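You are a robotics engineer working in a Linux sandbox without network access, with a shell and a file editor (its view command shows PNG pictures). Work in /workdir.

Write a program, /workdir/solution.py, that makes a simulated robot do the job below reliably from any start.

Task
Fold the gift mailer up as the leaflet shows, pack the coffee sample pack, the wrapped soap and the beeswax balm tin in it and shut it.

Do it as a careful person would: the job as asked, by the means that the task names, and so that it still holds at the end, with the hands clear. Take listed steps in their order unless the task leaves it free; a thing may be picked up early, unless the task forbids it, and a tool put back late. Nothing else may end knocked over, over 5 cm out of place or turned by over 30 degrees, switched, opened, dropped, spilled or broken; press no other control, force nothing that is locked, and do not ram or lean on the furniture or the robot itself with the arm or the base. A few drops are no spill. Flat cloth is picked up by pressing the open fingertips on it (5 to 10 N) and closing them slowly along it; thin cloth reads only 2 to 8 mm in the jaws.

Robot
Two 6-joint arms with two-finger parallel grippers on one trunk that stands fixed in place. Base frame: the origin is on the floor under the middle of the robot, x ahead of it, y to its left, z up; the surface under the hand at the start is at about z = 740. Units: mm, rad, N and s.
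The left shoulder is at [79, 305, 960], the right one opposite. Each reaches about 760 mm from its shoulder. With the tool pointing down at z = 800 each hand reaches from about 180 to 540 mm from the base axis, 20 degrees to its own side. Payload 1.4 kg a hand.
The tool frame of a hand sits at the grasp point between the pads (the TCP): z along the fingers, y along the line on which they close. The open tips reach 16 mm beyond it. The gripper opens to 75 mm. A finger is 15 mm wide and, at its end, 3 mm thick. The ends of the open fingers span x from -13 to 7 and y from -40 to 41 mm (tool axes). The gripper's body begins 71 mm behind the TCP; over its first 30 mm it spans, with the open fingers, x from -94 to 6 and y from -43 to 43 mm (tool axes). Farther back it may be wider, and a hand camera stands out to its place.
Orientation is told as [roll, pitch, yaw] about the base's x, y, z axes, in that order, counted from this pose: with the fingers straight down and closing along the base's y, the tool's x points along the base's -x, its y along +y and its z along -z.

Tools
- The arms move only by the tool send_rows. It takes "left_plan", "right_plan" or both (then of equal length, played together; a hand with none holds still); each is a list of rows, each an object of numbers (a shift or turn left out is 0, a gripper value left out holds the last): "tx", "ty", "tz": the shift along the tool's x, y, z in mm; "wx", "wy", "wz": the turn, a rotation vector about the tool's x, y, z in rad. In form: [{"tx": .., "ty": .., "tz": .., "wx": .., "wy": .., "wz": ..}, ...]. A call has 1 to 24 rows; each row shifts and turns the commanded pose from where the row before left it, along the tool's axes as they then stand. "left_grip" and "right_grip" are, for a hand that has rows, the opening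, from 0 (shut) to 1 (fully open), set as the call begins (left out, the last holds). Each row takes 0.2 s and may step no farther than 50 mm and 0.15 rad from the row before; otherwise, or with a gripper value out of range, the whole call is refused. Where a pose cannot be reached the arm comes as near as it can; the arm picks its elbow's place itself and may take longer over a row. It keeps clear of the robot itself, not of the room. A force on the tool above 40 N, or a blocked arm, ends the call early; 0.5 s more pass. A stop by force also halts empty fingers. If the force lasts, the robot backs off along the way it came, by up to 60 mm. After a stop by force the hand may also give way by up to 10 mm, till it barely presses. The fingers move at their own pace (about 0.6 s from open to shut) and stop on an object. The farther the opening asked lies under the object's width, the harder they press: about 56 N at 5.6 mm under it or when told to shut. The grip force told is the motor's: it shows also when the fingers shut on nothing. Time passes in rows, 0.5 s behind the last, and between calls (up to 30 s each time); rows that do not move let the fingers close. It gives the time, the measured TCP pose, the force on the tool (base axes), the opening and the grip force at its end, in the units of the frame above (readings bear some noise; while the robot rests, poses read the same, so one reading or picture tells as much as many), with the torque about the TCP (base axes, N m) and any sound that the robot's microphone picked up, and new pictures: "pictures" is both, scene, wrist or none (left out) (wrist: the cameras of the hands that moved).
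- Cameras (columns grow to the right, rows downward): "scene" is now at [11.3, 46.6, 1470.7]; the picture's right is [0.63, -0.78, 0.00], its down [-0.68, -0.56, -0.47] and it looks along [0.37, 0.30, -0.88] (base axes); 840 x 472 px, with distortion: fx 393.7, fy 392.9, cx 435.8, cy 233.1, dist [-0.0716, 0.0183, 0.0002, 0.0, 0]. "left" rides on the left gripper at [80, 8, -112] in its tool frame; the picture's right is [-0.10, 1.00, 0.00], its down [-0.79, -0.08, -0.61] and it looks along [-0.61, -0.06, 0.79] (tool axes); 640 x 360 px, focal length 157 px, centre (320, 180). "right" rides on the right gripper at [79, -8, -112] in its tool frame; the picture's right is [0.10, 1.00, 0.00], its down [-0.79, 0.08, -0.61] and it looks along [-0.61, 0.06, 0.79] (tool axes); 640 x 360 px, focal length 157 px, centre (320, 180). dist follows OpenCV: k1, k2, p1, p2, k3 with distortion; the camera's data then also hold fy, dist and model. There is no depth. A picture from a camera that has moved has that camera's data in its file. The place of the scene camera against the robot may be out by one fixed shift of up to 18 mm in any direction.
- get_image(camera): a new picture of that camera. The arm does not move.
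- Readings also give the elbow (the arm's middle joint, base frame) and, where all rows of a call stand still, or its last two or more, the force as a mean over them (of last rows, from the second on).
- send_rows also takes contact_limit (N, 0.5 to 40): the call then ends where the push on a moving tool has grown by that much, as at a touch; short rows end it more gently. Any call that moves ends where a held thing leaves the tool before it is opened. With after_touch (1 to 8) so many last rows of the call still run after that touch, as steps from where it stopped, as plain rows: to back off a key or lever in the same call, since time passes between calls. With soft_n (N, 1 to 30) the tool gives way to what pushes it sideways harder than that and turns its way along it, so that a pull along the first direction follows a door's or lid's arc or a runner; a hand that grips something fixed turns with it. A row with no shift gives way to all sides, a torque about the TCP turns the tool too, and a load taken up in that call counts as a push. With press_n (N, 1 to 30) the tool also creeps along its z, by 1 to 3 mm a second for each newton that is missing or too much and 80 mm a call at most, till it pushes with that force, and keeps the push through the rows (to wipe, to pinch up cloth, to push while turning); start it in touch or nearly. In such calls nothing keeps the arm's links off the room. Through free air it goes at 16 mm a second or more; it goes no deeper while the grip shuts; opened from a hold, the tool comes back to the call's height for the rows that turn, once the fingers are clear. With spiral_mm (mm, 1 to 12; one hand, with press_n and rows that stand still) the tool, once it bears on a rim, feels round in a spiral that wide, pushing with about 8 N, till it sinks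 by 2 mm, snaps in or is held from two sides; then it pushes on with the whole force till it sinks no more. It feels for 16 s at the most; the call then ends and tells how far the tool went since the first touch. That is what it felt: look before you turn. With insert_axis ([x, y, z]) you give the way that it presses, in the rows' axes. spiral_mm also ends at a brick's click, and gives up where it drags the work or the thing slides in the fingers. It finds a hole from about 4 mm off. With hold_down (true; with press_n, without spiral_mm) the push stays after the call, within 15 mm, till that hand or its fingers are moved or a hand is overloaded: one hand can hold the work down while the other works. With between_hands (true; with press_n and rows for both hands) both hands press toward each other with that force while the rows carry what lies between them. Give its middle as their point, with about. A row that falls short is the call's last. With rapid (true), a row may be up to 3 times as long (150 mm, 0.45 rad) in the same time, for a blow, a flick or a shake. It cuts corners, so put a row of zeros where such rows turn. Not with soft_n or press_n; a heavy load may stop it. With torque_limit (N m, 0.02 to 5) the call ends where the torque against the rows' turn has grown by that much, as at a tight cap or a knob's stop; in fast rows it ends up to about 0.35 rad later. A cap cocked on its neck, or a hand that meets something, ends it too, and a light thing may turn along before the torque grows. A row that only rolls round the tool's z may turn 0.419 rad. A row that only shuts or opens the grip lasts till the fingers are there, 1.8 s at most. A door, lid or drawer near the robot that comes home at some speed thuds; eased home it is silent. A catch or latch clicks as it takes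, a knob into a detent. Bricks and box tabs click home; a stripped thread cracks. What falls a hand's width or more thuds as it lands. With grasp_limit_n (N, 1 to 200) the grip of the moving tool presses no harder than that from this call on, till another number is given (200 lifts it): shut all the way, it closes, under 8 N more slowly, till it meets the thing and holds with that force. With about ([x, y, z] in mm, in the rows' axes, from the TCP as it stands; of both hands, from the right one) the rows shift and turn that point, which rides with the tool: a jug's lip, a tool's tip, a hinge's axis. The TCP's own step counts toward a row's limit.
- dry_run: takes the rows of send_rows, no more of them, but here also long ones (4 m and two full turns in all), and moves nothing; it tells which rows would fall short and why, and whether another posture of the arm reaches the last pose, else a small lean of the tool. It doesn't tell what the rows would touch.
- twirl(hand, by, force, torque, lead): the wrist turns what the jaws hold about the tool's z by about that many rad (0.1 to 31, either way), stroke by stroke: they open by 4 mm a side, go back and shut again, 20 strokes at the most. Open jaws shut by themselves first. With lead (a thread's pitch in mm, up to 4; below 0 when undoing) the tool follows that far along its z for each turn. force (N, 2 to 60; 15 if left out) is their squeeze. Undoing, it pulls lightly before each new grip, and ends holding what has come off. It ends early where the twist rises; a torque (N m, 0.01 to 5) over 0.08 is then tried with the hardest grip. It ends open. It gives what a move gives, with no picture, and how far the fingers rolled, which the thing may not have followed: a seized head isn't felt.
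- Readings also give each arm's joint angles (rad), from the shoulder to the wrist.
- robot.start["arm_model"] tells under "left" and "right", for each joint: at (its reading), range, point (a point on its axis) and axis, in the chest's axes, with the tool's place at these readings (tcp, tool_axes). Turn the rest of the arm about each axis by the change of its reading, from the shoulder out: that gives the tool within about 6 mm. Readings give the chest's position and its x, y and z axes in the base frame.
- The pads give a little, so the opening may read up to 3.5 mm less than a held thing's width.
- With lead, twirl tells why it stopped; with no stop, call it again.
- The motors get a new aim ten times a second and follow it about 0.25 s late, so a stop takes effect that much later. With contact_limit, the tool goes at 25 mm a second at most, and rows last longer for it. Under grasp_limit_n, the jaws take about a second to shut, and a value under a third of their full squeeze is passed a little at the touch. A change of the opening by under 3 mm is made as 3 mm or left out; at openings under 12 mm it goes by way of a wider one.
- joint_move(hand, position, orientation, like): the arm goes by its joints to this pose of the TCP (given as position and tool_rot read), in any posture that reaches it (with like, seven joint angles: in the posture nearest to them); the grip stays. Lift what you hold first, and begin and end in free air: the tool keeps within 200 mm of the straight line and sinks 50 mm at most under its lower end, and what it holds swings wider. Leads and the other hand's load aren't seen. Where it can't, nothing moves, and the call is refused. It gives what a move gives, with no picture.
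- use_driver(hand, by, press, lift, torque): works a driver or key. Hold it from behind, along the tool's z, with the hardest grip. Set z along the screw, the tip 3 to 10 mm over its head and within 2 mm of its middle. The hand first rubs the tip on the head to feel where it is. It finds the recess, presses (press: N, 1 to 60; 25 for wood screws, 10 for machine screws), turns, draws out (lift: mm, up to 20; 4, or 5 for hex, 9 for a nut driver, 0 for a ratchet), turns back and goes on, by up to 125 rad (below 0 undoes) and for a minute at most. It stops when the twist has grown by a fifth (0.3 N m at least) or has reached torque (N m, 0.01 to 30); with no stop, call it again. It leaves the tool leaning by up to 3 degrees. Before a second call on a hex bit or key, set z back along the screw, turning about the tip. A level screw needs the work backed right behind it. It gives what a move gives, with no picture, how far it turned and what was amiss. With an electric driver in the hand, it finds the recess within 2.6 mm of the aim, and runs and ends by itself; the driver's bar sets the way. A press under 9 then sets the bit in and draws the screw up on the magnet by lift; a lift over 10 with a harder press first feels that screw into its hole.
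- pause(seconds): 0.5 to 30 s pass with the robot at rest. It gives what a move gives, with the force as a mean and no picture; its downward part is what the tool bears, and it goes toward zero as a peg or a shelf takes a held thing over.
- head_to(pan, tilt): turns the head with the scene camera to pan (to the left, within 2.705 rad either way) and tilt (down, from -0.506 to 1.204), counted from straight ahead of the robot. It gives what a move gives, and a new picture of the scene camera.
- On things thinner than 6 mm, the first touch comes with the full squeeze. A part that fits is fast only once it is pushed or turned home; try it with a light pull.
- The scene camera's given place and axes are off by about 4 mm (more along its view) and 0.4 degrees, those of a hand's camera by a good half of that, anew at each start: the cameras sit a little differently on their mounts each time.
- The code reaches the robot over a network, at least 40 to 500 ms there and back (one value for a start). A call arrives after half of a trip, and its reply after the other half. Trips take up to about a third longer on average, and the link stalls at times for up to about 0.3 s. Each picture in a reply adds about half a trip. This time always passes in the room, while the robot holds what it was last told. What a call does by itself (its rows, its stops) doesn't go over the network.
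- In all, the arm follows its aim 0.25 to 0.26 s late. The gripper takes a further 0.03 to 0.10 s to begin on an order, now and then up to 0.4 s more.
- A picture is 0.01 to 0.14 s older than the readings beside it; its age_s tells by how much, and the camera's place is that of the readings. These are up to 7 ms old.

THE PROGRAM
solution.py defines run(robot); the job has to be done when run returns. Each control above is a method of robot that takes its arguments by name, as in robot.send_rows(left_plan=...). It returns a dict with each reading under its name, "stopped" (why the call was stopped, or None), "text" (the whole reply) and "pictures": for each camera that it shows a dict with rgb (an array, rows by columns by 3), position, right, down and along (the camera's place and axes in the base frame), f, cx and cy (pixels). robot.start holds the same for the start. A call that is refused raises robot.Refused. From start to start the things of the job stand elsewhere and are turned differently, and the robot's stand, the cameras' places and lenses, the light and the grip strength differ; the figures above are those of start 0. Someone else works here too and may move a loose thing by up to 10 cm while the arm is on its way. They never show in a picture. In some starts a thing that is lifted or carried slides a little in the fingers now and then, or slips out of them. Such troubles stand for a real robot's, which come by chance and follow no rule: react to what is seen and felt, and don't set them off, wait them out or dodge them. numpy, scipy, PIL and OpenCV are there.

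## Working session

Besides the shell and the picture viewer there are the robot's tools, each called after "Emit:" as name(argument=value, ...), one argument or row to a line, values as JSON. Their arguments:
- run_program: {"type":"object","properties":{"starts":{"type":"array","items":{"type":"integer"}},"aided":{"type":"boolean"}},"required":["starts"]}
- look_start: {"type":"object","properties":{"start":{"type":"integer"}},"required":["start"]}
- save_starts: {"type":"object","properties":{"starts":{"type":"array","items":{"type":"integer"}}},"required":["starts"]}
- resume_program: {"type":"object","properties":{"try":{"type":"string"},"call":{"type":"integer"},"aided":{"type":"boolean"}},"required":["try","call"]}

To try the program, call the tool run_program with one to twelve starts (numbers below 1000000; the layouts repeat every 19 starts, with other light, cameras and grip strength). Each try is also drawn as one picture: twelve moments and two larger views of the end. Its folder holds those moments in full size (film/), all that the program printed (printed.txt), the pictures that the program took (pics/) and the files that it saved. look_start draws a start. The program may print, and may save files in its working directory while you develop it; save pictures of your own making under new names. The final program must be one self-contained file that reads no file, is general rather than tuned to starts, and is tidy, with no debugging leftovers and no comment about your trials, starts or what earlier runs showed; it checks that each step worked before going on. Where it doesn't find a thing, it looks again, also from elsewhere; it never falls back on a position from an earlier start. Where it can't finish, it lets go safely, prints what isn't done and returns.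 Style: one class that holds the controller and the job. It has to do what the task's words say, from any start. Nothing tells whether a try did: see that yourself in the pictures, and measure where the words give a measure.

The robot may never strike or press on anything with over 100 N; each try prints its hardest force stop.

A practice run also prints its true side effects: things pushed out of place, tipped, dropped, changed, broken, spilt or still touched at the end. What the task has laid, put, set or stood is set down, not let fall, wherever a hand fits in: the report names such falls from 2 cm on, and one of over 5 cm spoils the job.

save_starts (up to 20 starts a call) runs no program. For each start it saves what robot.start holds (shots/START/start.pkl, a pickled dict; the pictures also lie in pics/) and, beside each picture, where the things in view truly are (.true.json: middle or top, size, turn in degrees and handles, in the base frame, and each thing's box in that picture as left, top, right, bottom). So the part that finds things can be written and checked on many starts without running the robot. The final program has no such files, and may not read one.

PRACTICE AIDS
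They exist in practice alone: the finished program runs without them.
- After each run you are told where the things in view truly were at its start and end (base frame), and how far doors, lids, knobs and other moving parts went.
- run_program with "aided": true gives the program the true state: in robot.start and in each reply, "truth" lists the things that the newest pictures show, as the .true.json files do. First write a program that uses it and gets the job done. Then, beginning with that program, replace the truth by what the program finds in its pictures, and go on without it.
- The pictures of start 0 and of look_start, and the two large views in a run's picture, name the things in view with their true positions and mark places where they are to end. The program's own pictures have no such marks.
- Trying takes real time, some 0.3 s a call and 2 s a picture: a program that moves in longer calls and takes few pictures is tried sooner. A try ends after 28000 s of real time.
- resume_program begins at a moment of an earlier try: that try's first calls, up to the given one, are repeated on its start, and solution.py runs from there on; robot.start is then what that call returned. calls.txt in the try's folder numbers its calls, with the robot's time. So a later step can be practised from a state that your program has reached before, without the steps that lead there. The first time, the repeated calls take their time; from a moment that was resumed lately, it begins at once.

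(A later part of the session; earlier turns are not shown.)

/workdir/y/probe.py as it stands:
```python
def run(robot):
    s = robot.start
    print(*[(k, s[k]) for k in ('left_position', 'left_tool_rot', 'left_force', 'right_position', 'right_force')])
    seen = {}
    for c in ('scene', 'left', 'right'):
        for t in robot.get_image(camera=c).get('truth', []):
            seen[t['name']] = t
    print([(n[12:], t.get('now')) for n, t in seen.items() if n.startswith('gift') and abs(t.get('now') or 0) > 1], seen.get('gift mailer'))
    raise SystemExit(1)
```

```bash
cd /workdir; grep -n get_image runs/132_start5825/calls.txt | tail -14; cp y/probe.py solution.py; cat src/d_find.py; cat y/base.py y/main.py mk.py src/dev.py
```

```text
646:646 1246.5 s get_image
649:649 1258.9 s get_image
659:659 1280.2 s get_image
661:661 1285.7 s get_image
668:668 1299.2 s get_image
693:693 1338.2 s get_image
694:694 1338.8 s get_image
695:695 1339.4 s get_image
697:697 1346.9 s get_image
703:703 1358.4 s get_image
757:757 1441.0 s get_image
760:760 1447.2 s get_image
761:761 1447.8 s get_image
762:762 1448.5 s get_image

    # ---- Finding things

    def chart(self, camera, centre, reach, step):
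        """A picture's tones on a level square round the centre, rows along x, and where the picture shows them."""
        ticks = np.arange(-reach, reach + 1) * step
        pixels, depth = project(camera, centre + ticks[:, None, None] * X + ticks[:, None] * Y)
        shown = cv2.remap(1 - camera['hidden'], np.float32(pixels), None, cv2.INTER_NEAREST) * (depth > 30)
        return sampled(camera['tones'], pixels), shown

    def ridges(self, camera, centre, reach):
        """A chart of the picture's edges, as vectors at twice the bearing of their normals."""
        tones, shown = self.chart(camera, centre, reach, CELL)
        slope = ((cv2.Sobel(tones, -1, 0, 1) + 1j * cv2.Sobel(tones, -1, 1, 0)) ** 2).sum(2) / 64
        size = np.sqrt(np.abs(slope))
        slope *= cv2.erode(shown, np.ones((3, 3))) / (size + 1e-6) / (size + .04)
        return cv2.GaussianBlur(np.float32(np.dstack([slope.real, slope.imag])), (0, 0), 1.3)

    def search_mailer(self, shot, yaws, radius):
        """Slides the mailer's outline over the scene picture at these yaws and fits it at the best places."""
        state, covariance = self.state.copy(), self.covariance.copy()
        camera, centre = self.corrected(shot), self.to_world((0, 0, CARD))
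        ridges = self.ridges(camera, centre, int((radius + 260) / CELL))
        guesses = []
        for yaw in yaws:
            self.state[SLOT['box']] = *centre[:2], yaw
            edges = self.edges(dict(camera, hidden=0 * camera['hidden']))
            low = edges['points'][:, 2] < TABLE + 70
            here, ahead = (level(onto(camera, points[low], centre[2]) - centre)
                           for points in (edges['points'], edges['points'] + edges['along']))
            score, shift = overlay(ridges, here, ahead - here, edges['weight'][low])
            guesses.append((score, centre[0] + shift.real, centre[1] + shift.imag, yaw))
        guesses, fits = np.array(sorted(guesses, reverse=True))[:, 1:], []
        while len(guesses) and len(fits) < 3:
            self.state, self.covariance = state.copy(), covariance.copy()
            self.expect('box', guesses[0], (6, 6, 3))
            fits.append((*self.fit([shot]), self.state, self.covariance))
            guesses = guesses[np.linalg.norm(guesses - guesses[0], axis=1) > 15]
        _, share, self.state, self.covariance = max(fits, key=lambda fit: fit[0])
        return share

    def look(self, *cameras, shift=1.5):
        """Brings the estimate up to date; shift is how far the mailer may have been moved since the last look."""
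        shots = [self.shoot(name) for name in cameras]
        for name in HANDS:
            self.doubt(name, .15)
        if self.explain(shots, (shift, 20)) < .6:
            raise Setback('the mailer does not show where it should be')
        for shot in shots:
            self.balance(shot)
        return shots

    def explain(self, shots, shifts):
        """Fits the pictures, with ever more doubt about the mailer's place. Tells the share of edges that match."""
        state, covariance = self.state, self.covariance
        for shift in shifts:
            self.state, self.covariance = state.copy(), covariance.copy()
            self.doubt('box', (shift, shift, shift / 2))
            share = self.fit(shots)[1]
            if share >= .6:
                return share
        self.state, self.covariance = state, covariance
        return share

    def reconsider(self, shots, creases):
        """Tries other angles for the creases, together and one by one, and keeps those that match the pictures best."""
        best = self.state.copy(), self.covariance.copy()
        record, share = np.add(self.fit(shots), (1, 0))
        fitted = self.state, self.covariance
        for group in [creases] * (len(creases) > 1) + [[crease] for crease in creases]:
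            state, covariance = best
            for angle in (4, 22, 40, 58, 76, 94):
                self.state, self.covariance = state.copy(), covariance.copy()
                for crease in group:
                    self.expect(crease, angle, 8)
                prior = self.state.copy(), self.covariance.copy()
                result = self.fit(shots)
                if result[0] > record:
                    (record, share), best, fitted = result, prior, (self.state, self.covariance)
        self.state, self.covariance = fitted
        return share

    def survey(self, creases=()):
        """Takes the hands aside and finds out where the mailer is and how these creases stand."""
        for crease in ('front wall', 'back wall', 'lid', 'tuck flap'):
            self.doubt(crease, 5 if self[crease] > 10 and len(self.locked) < 2 else 1)
        for hand in HANDS:
            self.doubt(hand, .15)
        state, covariance = self.state, self.covariance
        for poses, pan in (WATCHING, None), (PARKED, PANS[1]), (PARKED, PANS[2]), (WATCHING, PANS[0]):
            self.park(poses)
            if pan is not None:
                self.turn_head(pan)
            shots = [self.shoot(name) for name in ('scene',) + HANDS * bool(creases)]
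            for span, loose in (0, creases), (40, creases), (180, creases), (40, CREASES):
                self.state, self.covariance = state.copy(), covariance.copy()
                self.doubt('box', (12, 12, 6))
                if span:
                    self.search_mailer(shots[0], self['box'][2] + np.arange(-span, span, 4), 200)
                if self.reconsider(shots, loose) > .72:
                    return
        self.state, self.covariance = state, covariance
        raise Setback('the mailer is not to be seen')

    def turn_head(self, pan):
        self.note(self.robot.head_to(pan=pan, tilt=1.05))

    def spot(self, name, shot, centre, radius, step):
        """Looks for one of the goods round the centre of its top, lit or in shade. Tells how well, where and how
        turned it shows."""
        size, weights = GOODS[name].size, GOODS[name].colour
        is_round = size[0] == size[1]
        camera, half = self.corrected(shot), int(72 / step)
        reach = half + int(radius / step)
        seen, shown = self.chart(camera, centre, reach, step)
        for panel, (turn, shift) in self.frames().items():
            corners = self.to_world(np.array(PANELS[panel][3]) @ turn[:, :2].T + shift)
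            if shot['name'] == 'scene' and corners[:, 2].max() > centre[2] + 5:
                corners[:, 2] = np.maximum(corners[:, 2], centre[2])
                paint(shown, level(onto(camera, corners, centre[2]) - centre) / step + reach * (1 + 1j), 0)
        likenesses = {lift: cv2.morphologyEx(np.float32(np.clip(seen @ weights[:3] + weights[3] + lift, 0, 1) * shown),
                                             cv2.MORPH_CLOSE, np.ones((int(5 / step) * 2 + 1,) * 2)) for lift in LIFTS}
        foot = level(onto(camera, centre - THICK * UP, centre[2]) - centre)
        outline = size[0] / 2 * np.exp(2j * np.pi * np.arange(32) / 32) if is_round else rectangle(*size)
        results = []
        for bearing in [0] if is_round else range(0, 180, 3):
            top = outline * np.exp(1j * np.radians(bearing))
            face, whole = np.zeros((2, 2 * half + 1, 2 * half + 1), np.float32)
            for mask, points in (face, top), (whole, np.r_[top, top + foot]):
                paint(mask, .96 * points / step + half * (1 + 1j), 1)
                mask[:] = cv2.GaussianBlur(mask, (0, 0), 1.5 / step)
            around = cv2.GaussianBlur(whole, (0, 0), 9 / step) * (1 - whole) ** 2
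            in_view = np.maximum(mean_under(np.float32(shown), around), .3)
            for lift, likeness in likenesses.items():
                score, place = peak(mean_under(likeness, face) - mean_under(likeness, around) / in_view)
                results.append((score - .08 * abs(lift), *place, bearing))
        score, x, y, bearing = max(results)
        return score, centre + step * vec(x, y, 0), bearing

    def find_goods(self, shot):
        """Looks for the goods on their board. Tells whether they all showed."""
        centre, radius = vec(430, -30, TABLE + BOARD[2] + THICK), 330
        for name in sorted(GOODS, key=lambda name: -GOODS[name].colour[2]):
            score, place, bearing = self.spot(name, shot, centre, radius, 2.)
            if score < GOODS[name].sure + .05:
                return False
            if radius > 190:
                centre, radius = place, 190
            self.goods[name] = place, bearing
        return True

    def map_table(self, shot):
        """Maps how far each place of the table is from the board, the white leaflet and large things of vivid colour."""
        self.overview = {key: shot[key] for key in ('name', 'place', 'axes')}, self.gaze(shot)
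        tones, shown = self.chart(self.corrected(shot), vec(*MAP[:2], TABLE), 150, MAP[2])
        grey = (tones[..., 1:] < .3).all(2) & (shown > 0)
        grey[:130] = False                                      # the robot's own arms are white, too
        white = np.uint8(grey & (tones[..., 0] > np.percentile(np.r_[tones[grey, 0], .4], 85) - .2))
        vivid = np.uint8((tones[..., 2] - .6 * tones[..., 1] > .5) & (shown > 0))
        leaflet, clutter, board = np.zeros((3, *white.shape), np.uint8)
        for taken, mask, least in (leaflet, white, 1500), (clutter, vivid, 400):
            for outline in cv2.findContours(cv2.morphologyEx(mask, cv2.MORPH_OPEN, np.ones((2, 2))), 0, 2)[0]:
                if cv2.contourArea(outline) > least:
                    cv2.fillConvexPoly(taken, cv2.convexHull(outline), 1)
        paint(board, self.cells(self.board[0] + self.board[1] * rectangle(BOARD[0] + 8, BOARD[1])), 1)
        for name, taken in ('leaflet', leaflet), ('clutter', clutter), ('board', board):
            inside, outside = (np.minimum(cv2.distanceTransform(part, cv2.DIST_L2, 5), 300) for part in (taken, 1 - taken))
            self.free[name] = MAP[2] * (outside - inside)

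    def gaze(self, shot):
        """Where a picture's middle is thought to lie on the table."""
        camera = self.corrected(shot)
        return level(onto(camera, camera['place'] + 100 * camera['axes'][2], TABLE))

    def cells(self, places):
        """Cells of the map, which shifts with what has been learnt about the scene camera since it was made."""
        shot, gaze = self.overview
        return (places + gaze - self.gaze(shot) - complex(*MAP[:2])) / MAP[2] + 150 * (1 + 1j)
def _look(s,*c,**k):
    try: return MailerJob.look(s,*c,**k)
    finally: print(' look',s.robot.n,*[x[0] for x in c],f'{s.share:.2f}',s.tstr())
def _survey(s,*a):
    try: return MailerJob.survey(s,*a)
    finally:
        d=max(np.linalg.norm(s.forward(h,s.joints(h))[0]-s.forward(h,s.aim[h])[0]) for h in HANDS)
        print(' survey',s.robot.n,f'{s.share:.2f}',s.tstr(True),f'DRIFT {d:.0f}' if d>12 else '')
def _explain(s,*a): s.share=MailerJob.explain(s,*a);return s.share
def _recon(s,*a): s.share=MailerJob.reconsider(s,*a);return s.share
Dev.reconsider=_recon
def _solve(s,hand,*way,pad=0.):
    s.robot.ways.append((s.stage,s.robot.n,hand,way,pad));return MailerJob.solve(s,hand,*way,pad=pad)
Dev.look=_look;Dev.survey=_survey;Dev.explain=_explain;Dev.solve=_solve;Dev.share=0;Dev.done=-1
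def _play(s,paths,*a,**k):
    MailerJob.play(s,paths,*a,**k)
    if s.peek:
        d=s.robot.get_image(camera='scene');T=s.robot.fresh;b=s.true_box()
        print('  peek',s.robot.n,*[f'{h[0]} {s.tip(h).round()}' for h in paths],b.round() if b is not None else '',f"tilt {T['gift mailer']['tilt']}" if 'gift mailer' in T and T['gift mailer']['tilt'] else '',*[f"{short(n)}={T[n]['now']:.0f}" for n in CREASES if n in T and abs(T[n]['now'])>1.5])
Dev.play=_play;Dev.peek=False
def _note(s,r):
    MailerJob.note(s,r)
    with open('trace.txt','a') as f: f.write(f"{s.robot.n} l {s.tip('left').round()} r {s.tip('right').round()} {r['left_opening']} {r['right_opening']} {r['left_force']} {r['right_force']}\n")
Dev.note=_note
def _follow(s,hand,*a,**k):
    r=MailerJob.follow(s,hand,*a,**k)
    if not r: print('follow short',s.robot.n,hand,s.tip(hand).round())
    return r
def _locate(s,name,shot,radius):
    r=MailerJob.locate(s,name,shot,radius);print('locate',name,shot['name'],r,s.to_box(s.goods[name][0]).round(),round(s.goods[name][1]-s['box'][2]));return r
def _shove(s,*a):
    print('shove',s.robot.n,np.round(a),np.round(s.board[0]),round(np.angle(s.board[1],True)),np.round(s.displaced));return MailerJob.shove(s,*a)
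Dev.follow=_follow;Dev.locate=_locate;Dev.shove=_shove
def _gap(s):
    r=MailerJob.gap_shade(s);_print('gap',round(float(r),2),s.robot.fresh.get('lid',{}).get('now'));return r
Dev.gap_shade=_gap
def main(j):
    j.__dict__.setdefault('packed',set());j.__dict__.setdefault('tries',collections.Counter());j.__dict__.setdefault('count',0)
    if j.done>=0 and not j.__dict__.get('overview'): sh=j.robot.start;c=dict(name='scene',place=vec(0,0,1400),axes=np.diag([1.,-1,-1]));j.overview=c,j.gaze(c)
    try:
        if j.done<0: j.get_ready();j.done=0
        while True:
            i,st=next(((i,st) for i,st in enumerate(j.steps()) if not st[1]),(99,None))
            if i>=STOP: break
            j.stage=st[0];j.peek=i+1 in PEEK;print('--',st[0]);j.advance()
            j.done=next((i for i,st in enumerate(j.steps()) if not st[1]),19)
            j.check(str(j.robot.n))
        print('DONE',j.robot.n,j.reading['t'],{k:v for k,v in j.tries.items() if v>1})
    except Setback as e: print('NOT DONE',e)
PEEK=()
"""mk.py exp.py STOP [run ckname] -> dev solution.py"""
import sys,glob,base64,pickle
s=''.join(open(f).read() for f in sorted(glob.glob('src/[a-y]_*.py')))
st=''
if len(sys.argv)>3:
    f=glob.glob(f'runs/{sys.argv[3]}*/ck_{sys.argv[4]}.pkl')[0];b=open(f,'rb').read();st=base64.b64encode(b).decode();print(f.split('/')[1],'call',pickle.loads(b)[0])
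open('solution.py','w').write(s+f'\nSTOP={sys.argv[2]}\nSTATE={st!r}\n'+open('src/dev.py').read().replace('exec(DEVX)',open(sys.argv[1]).read()))
compile(open('solution.py').read(),'solution.py','exec')

import pickle, base64, time, traceback
np.set_printoptions(precision=1, suppress=True, linewidth=200)
_print=print
def print(*a,**k):
    t=' '.join(map(str,a))
    with open('dev.txt','a') as f: f.write(t+'\n')
    if t.startswith(('Could','NOT','Traceback','Not','DONE')) or 'Error' in t: _print(t)
def short(n): return ''.join(w[0] for w in n.split())
class Counter:
    def __init__(s,r,n=0): s.r=r;s.n=n;s.start=r.start;s.Refused=r.Refused;s.truth={};s.log=[];s.ways=[];s.see(r.start);s.last=None
    def see(s,d):
        s.fresh={t['name'].replace('gift mailer ',''):t for t in d.get('truth',[])};s.truth.update(s.fresh)
    def __getattr__(s,k):
        f=getattr(s.r,k)
        def g(**kw):
            d=f(**kw);s.n+=1
            if d.get('pictures'): s.see(d);s.last=d
            x=[l for l in d['text'].split('\n') if not l.startswith(('t:','left_','right_','chest','head','stops so far')) and 'joints allow' not in l and 'picture' not in l and 'camera' not in l]
            if x and k!='get_image': print('!!',s.n,[l[:110] for l in x])
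            return d
        return g
class Dev(MailerJob):
    stage=''
    def true_box(s):
        T=s.robot.fresh
        if 'gift mailer' not in T: return None
        PV={n:PANELS[n][1] for n in('front wall','back wall','left outer wall','right outer wall') if n in T}
        A=np.array([(0,0)]+list(PV.values()),float);B=np.array([T['gift mailer']['centre'][:2]]+[T[n]['pivot'][:2] for n in PV],float)
        a=A-A.mean(0);c=B-B.mean(0)
        y=np.degrees(np.arctan2((a[:,0]*c[:,1]-a[:,1]*c[:,0]).sum(),(a*c).sum())) if len(A)>3 else T['gift mailer']['yaw']
        return np.r_[B.mean(0)-turned(UP,y)[:2,:2]@A.mean(0),y]
    def tstr(s,full=False):
        b=s.true_box();T=s.robot.fresh;o=''
        if b is not None:
            e=s['box']-b;e[2]=(e[2]+180)%360-180;o=f"box {b.round()} err {e}"+(f" tilt {T['gift mailer']['tilt']}" if T['gift mailer']['tilt'] else '')
        return o+' '+' '.join(f"{short(n)}={T[n]['now']:.0f}"+(f"({s[n]:.0f})" if abs(T[n]['now']-s[n])>3 else '') for n in CREASES if n in T and (abs(T[n]['now']-s[n])>3 or full and abs(T[n]['now'])>2))
    def shoot(s,name):
        sh=MailerJob.shoot(s,name);p=dict(s.robot.last['pictures'][name]);p['rgb']=cv2.imencode('.png',p['rgb'])[1]
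        s.robot.log.append(dict(n=s.robot.n,stage=s.stage,name=name,picture=p,truth=s.robot.fresh,box=s.true_box(),state=s.state.copy(),cov=s.covariance.astype(np.float32),cast=dict(getattr(s,'cast',{})),reading={k:v for k,v in s.reading.items() if k not in('pictures','truth','arm_model')}))
        return sh
    def check(s,name):
        st={k:v for k,v in s.__dict__.items() if k not in('robot','reading','panel_map','troubles')}
        pickle.dump((s.robot.n,st),open(f'ck_{name}.pkl','wb'));print('== checkpoint',name,s.robot.n,s.tstr(True))
exec(DEVX)
def run(robot):
    if STATE:
        n,st=pickle.loads(base64.b64decode(STATE));j=Dev.__new__(Dev);j.__dict__.update(st);j.robot=Counter(robot,n);j.reading=robot.start;j.troubles=Setback,robot.Refused;j.trace_blank()
    else: j=Dev(Counter(robot))
    try: main(j)
    except Exception: print(traceback.format_exc()[-900:])
    finally: pickle.dump(j.robot.log,open('log.pkl','wb'));pickle.dump(j.robot.ways,open('ways.pkl','wb'))
```

Emit:
resume_program(
  try="132_start5825",
  call=695,
  aided=true,
)

```text
start 5825: the program crashed; ended at 1342 s after 3 calls; force stops 0; side effects: none; picture: runs/134_start5825/film.png
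truly, at the start (base frame, mm): gift mailer middle [392.0, 343.0, 741.0], turned -86.0 degrees; coffee sample pack middle [495.0, -70.0, 756.0], turned 128.0 degrees; gift mailer inside top [396.0, 343.0, 743.0], turned -86.0 degrees; wrapped soap middle [563.0, -17.0, 756.0], turned 128.0 degrees; beeswax balm tin middle [621.0, 28.0, 756.0], turned 128.0 degrees; gift mailer right front ear middle [325.0, 232.0, 741.0], turned to -0.0 degrees (shut 90.0, open 0.0); gift mailer front wall middle [317.0, 338.0, 741.0], turned to 0.0 degrees (shut 90.0, open 0.0); gift mailer right outer wall middle [399.0, 228.0, 741.0], turned to -0.0 degrees (shut 90.0, open 0.0); gift mailer right wall top middle [401.0, 198.0, 741.0], turned to -0.0 degrees (shut 90.0, open 0.0); gift mailer right inner wall middle [403.0, 169.0, 741.0], turned to 0.0 degrees (shut 90.0, open 0.0); gift mailer left front ear middle [311.0, 444.0, 741.0], turned to -0.0 degrees (shut 90.0, open 0.0); gift mailer right back ear middle [472.0, 242.0, 741.0], turned to 0.0 degrees (shut 90.0, open 0.0); gift mailer back wall middle [467.0, 347.0, 741.0], turned to -0.0 degrees (shut 90.0, open 0.0); gift mailer left outer wall middle [385.0, 457.0, 741.0], turned to -0.0 degrees (shut 90.0, open 0.0); gift mailer left wall top middle [383.0, 487.0, 741.0], turned to -0.0 degrees (shut 90.0, open 0.0); gift mailer left back ear middle [459.0, 453.0, 741.0], turned to 0.0 degrees (shut 90.0, open 0.0)
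truly, at the end (base frame, mm): gift mailer middle [408.0, 100.0, 741.0], turned -85.0 degrees; coffee sample pack middle [413.0, 143.0, 751.0], turned 103.0 degrees; gift mailer inside top [411.0, 100.0, 743.0], turned -85.0 degrees; wrapped soap middle [429.0, 51.0, 751.0], turned 7.0 degrees; beeswax balm tin middle [417.0, 97.0, 751.0], turned 174.0 degrees; gift mailer right lid wing middle [444.0, 27.0, 842.0], turned to 93.7 degrees (shut 90.0, open 0.0); gift mailer tuck flap middle [434.0, 102.0, 896.0], turned to 71.0 degrees (shut 90.0, open 0.0); gift mailer right wall top middle [415.0, 15.0, 795.0], turned to 80.3 degrees (shut 90.0, open 0.0); gift mailer right outer wall middle [416.0, 12.0, 768.0], turned to 89.5 degrees (shut 90.0, open 0.0); gift mailer right inner wall middle [415.0, 19.0, 770.0], turned to 98.8 degrees (shut 90.0, open 0.0); gift mailer lid middle [456.0, 104.0, 842.0], turned to 0.3 degrees (shut 90.0, open 0.0); gift mailer front wall middle [359.0, 95.0, 768.0], turned to 90.6 degrees (shut 90.0, open 0.0); gift mailer back wall middle [456.0, 104.0, 768.0], turned to 90.2 degrees (shut 90.0, open 0.0); gift mailer left lid wing middle [430.0, 180.0, 842.0], turned to 88.7 degrees (shut 90.0, open 0.0); goods board middle [554.0, -24.0, 744.0], turned 128.0 degrees; gift mailer left wall top middle [400.0, 185.0, 795.0], turned to 81.9 degrees (shut 90.0, open 0.0)
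truly, parts that move: gift mailer right front ear turns from 90 (shut) to 0 (open) degrees: -0 at the start, -10.6 to 150.8 on the way, 89.4 at the end; gift mailer front wall turns from 90 (shut) to 0 (open) degrees: 0 at the start, 0 to 141.5 on the way, 90.6 at the end; gift mailer right outer wall turns from 90 (shut) to 0 (open) degrees: -0 at the start, -0 to 90.5 on the way, 89.5 at the end; gift mailer right wall top turns from 90 (shut) to 0 (open) degrees: -0 at the start, -0.1 to 98.9 on the way, 80.3 at the end; gift mailer right inner wall turns from 90 (shut) to 0 (open) degrees: 0 at the start, -0.2 to 106.6 on the way, 98.8 at the end; gift mailer left front ear turns from 90 (shut) to 0 (open) degrees: -0 at the start, -10.6 to 153.2 on the way, 89.4 at the end; gift mailer right back ear turns from 90 (shut) to 0 (open) degrees: 0 at the start, -1.3 to 140.5 on the way, 89.4 at the end; gift mailer back wall turns from 90 (shut) to 0 (open) degrees: -0 at the start, -0 to 135.3 on the way, 90.2 at the end
('left_position', [370.3, 439.3, 990.0]) ('left_tool_rot', [0.004, -0.135, -0.019]) ('left_force', [0.9, -0.2, -0.3]) ('right_position', [371.4, -69.5, 993.4]) ('right_force', [-1.1, 0.4, 0.1])
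[('right lid wing', 93.7), ('tuck flap', 71.0), ('right wall top', 80.3), ('right front ear', 89.4), ('right outer wall', 89.5), ('right inner wall', 98.8), ('right back ear', 89.4), ('front wall', 90.6), ('back wall', 90.2), ('left lid wing', 88.7), ('left wall top', 81.9)] {'name': 'gift mailer', 'centre': [408.0, 100.0, 741.0], 'size': [176.0, 98.0, 3.0], 'yaw': -85.0, 'tilt': 0, 'foot_top_z': [740.0, 743.0]}
```

```bash
cd /workdir; cp solution_132.py solution.py; grep -h -A1 -B3 -- '-- shut the lid' runs/1[01]*/dev.txt | grep -o 'llw=[0-9()]*\|rlw=[0-9()]*' | paste -s | fold -w 200
```

```text
llw=91	rlw=88	llw=91	rlw=88	llw=91	rlw=87	llw=91	rlw=87	llw=91(95)	rlw=88	llw=91(95)	rlw=88	llw=91(94)	rlw=88(85)	llw=92	rlw=86	llw=92	rlw=86	llw=91	rlw=91(88)	
llw=91	rlw=91(88)	rlw=91(88)	llw=91	rlw=85	llw=91	rlw=85	llw=89	rlw=83	llw=89	rlw=83	llw=88	rlw=86(83)	llw=88	rlw=86(83)	rlw=86(83)	llw=92	rlw=89	llw=92	rlw=89	
llw=84	rlw=88(84)	llw=84	rlw=88(84)	rlw=88(84)	llw=90	rlw=89(86)	llw=90	rlw=89(86)	rlw=89(86)	llw=93	rlw=85	llw=93	rlw=85	llw=90(93)	rlw=87	llw=90(93)	
rlw=87	llw=90(93)	rlw=87(84)	rlw=88(84)	llw=91(95)	rlw=88(84)	llw=91(95)	rlw=88(84)	rlw=88(84)	llw=90(94)	rlw=89(86)	llw=90(94)	rlw=89(86)	
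llw=90(94)	rlw=89(86)	rlw=92(89)	llw=98	rlw=92(89)	llw=98	rlw=92(89)	rlw=92(88)	llw=92	rlw=96	llw=92	rlw=96	rlw=96(93)	llw=93	rlw=88	llw=93	rlw=88	rlw=93(9
0)	llw=94	rlw=93(90)	llw=94	rlw=93(90)	rlw=93(90)	llw=92	rlw=87	llw=92	rlw=87	llw=96	rlw=92	llw=96	rlw=92	rlw=92(89)	llw=98	rlw=86	llw=98	rlw=86	llw=97	rlw=90	
llw=97	rlw=90	llw=95	rlw=93	llw=95	rlw=93	llw=93	rlw=90	llw=93	rlw=90	rlw=96(92)	llw=88	rlw=96(92)	llw=88	rlw=96(92)	rlw=96(92)	rlw=95(91)	llw=92	rlw=95(91)	
llw=92	rlw=95(91)	rlw=95(91)	rlw=92(88)	llw=92	rlw=93(88)	llw=92	rlw=93(88)	rlw=93(88)
```

```bash
cd /workdir; ls -ld --time-style=full-iso runs/13[234]_start5825 runs/134_start5825/*; ls runs/132_start5719/pics/*.png | tail -32 | xargs -n1 basename | paste -s; cat > y/z.py <<'E'
import sys,cv2,numpy as np,glob
ims=[]
for a in sys.argv[1:]:
    d,n=a.split(':')
    im=cv2.imread(f'runs/{d}/pics/{n}.png')[20:200,130:370];im=cv2.resize(im,None,fx=2,fy=2,interpolation=cv2.INTER_CUBIC);cv2.putText(im,a,(5,20),0,.6,(0,255,255),2);ims.append(im)
while len(ims)%3: ims.append(ims[0]*0)
cv2.imwrite('v/a.png',np.vstack([np.hstack(ims[i:i+3]) for i in range(0,len(ims),3)]))
E
A=""; for s in 5717 5740 5761 5783 5804 5825 5846 5867 5889; do f=$(ls runs/132_start$s/pics/*_right.png | sort -V | tail -2 | head -1); A="$A 132_start$s:$(basename $f .png)"; done; python y/z.py $A 132_start5719:759_right
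```

```text
drwxr-xr-x 4 agent agent    4096 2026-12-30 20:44:56.241829516 +0000 runs/132_start5825
drwxr-xr-x 4 agent agent    4096 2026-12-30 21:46:31.201943760 +0000 runs/133_start5825
drwxr-xr-x 4 agent agent    4096 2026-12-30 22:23:38.522012626 +0000 runs/134_start5825
-rw-r--r-- 1 agent agent   15216 1970-01-01 00:00:00.000000000 +0000 runs/134_start5825/calls.txt
drwxr-xr-x 2 agent agent    4096 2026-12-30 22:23:38.518012626 +0000 runs/134_start5825/film
-rw-r--r-- 1 agent agent 1856064 1970-01-01 00:00:00.000000000 +0000 runs/134_start5825/film.png
drwxr-xr-x 2 agent agent    4096 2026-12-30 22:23:02.656095535 +0000 runs/134_start5825/pics
-rw-r--r-- 1 agent agent     610 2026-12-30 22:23:02.662011517 +0000 runs/134_start5825/printed.txt
-rw-r--r-- 1 agent agent     464 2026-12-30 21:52:45.233600091 +0000 runs/134_start5825/solution.py
673_scene.png	674_left.png	675_right.png	677_right.png	685_left.png	711_scene.png	712_left.png	713_right.png	715_left.png	721_right.png	759_right.png	762_scene.png	763_left.png	764_right.png	766_scene.png	768_left.png	769_right.png	796_scene.png	798_scene.png	800_left.png	801_right.png	817_scene.png	819_scene.png	821_left.png	822_right.png	855_scene.png	857_scene.png	859_scene.png	861_left.png	862_right.png	892_scene.png	894_scene.png
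```

View /workdir/v/a.png

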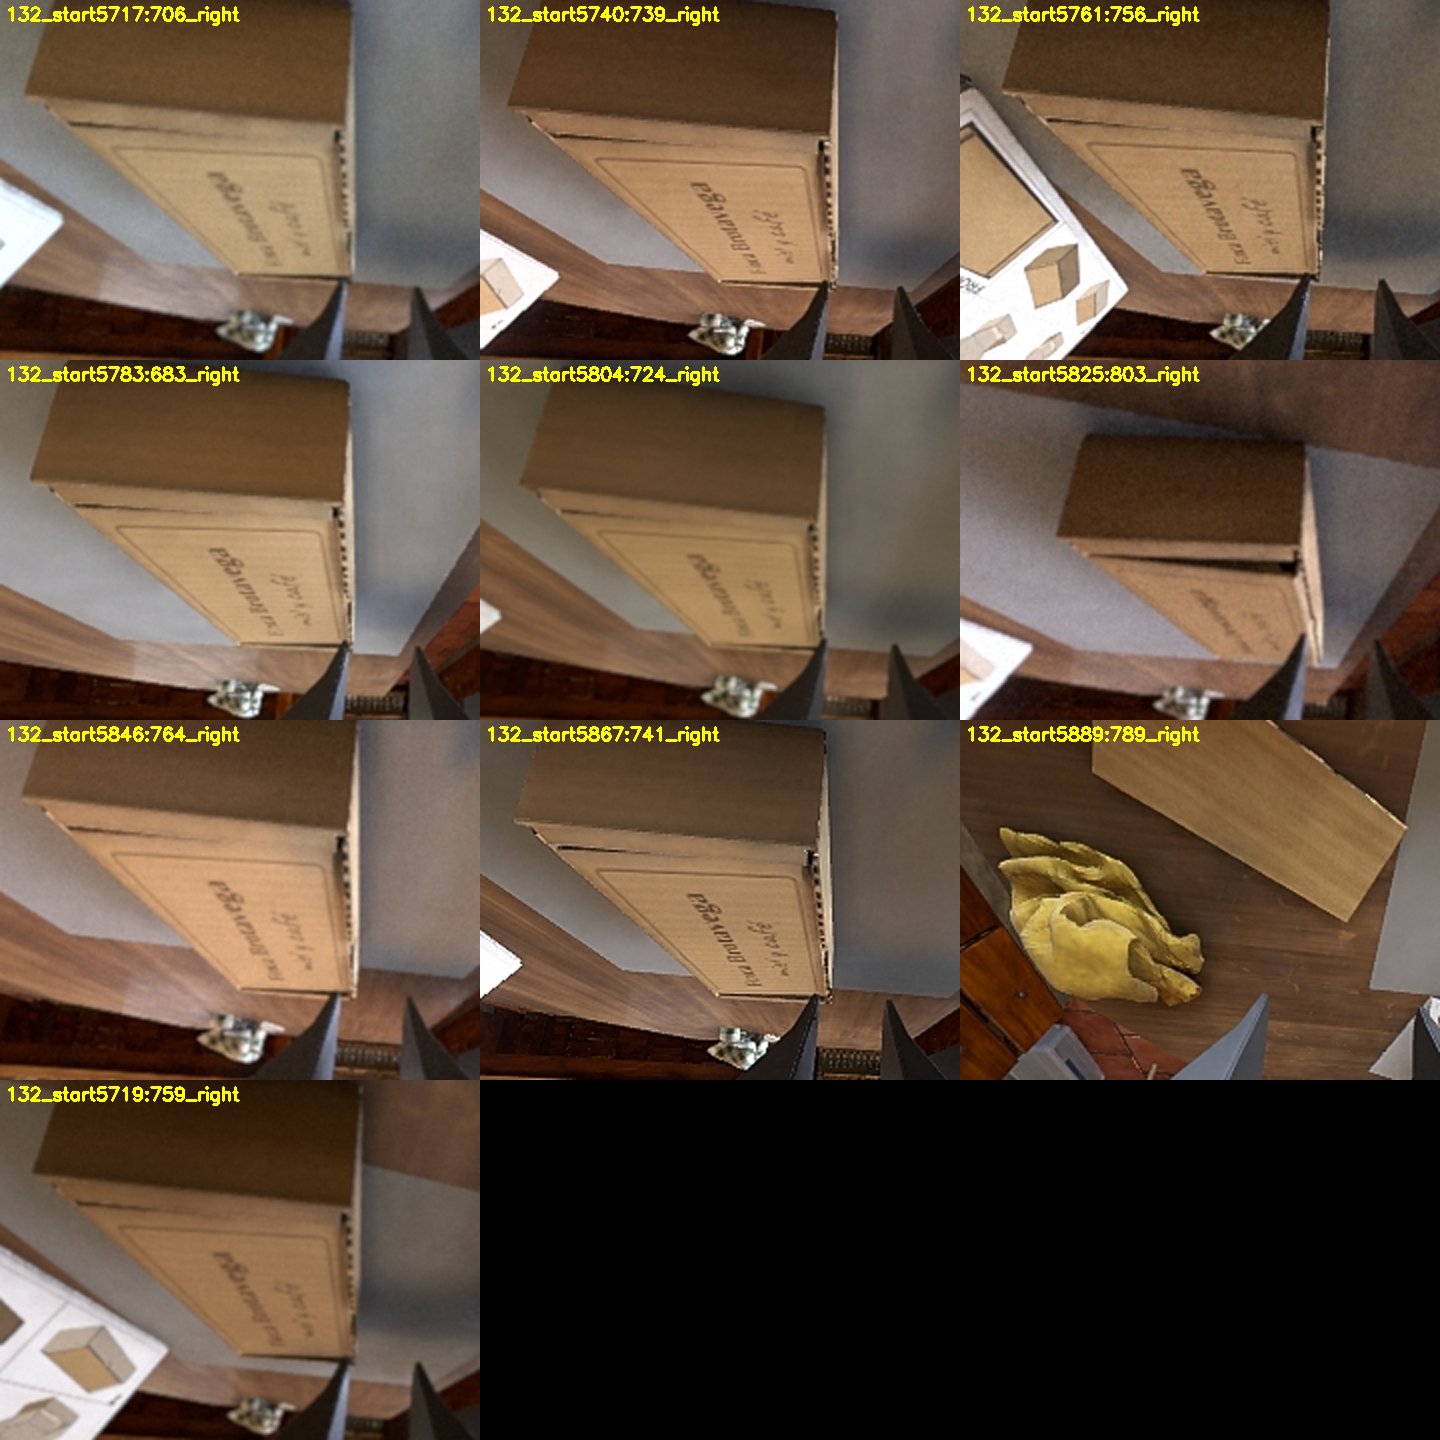

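Emit:
save_starts(
  starts=[5825],
)

```text
shots/5825: start.pkl, pics/000_scene.true.json, pics/000_right.true.json, pics/000_left.true.json
```

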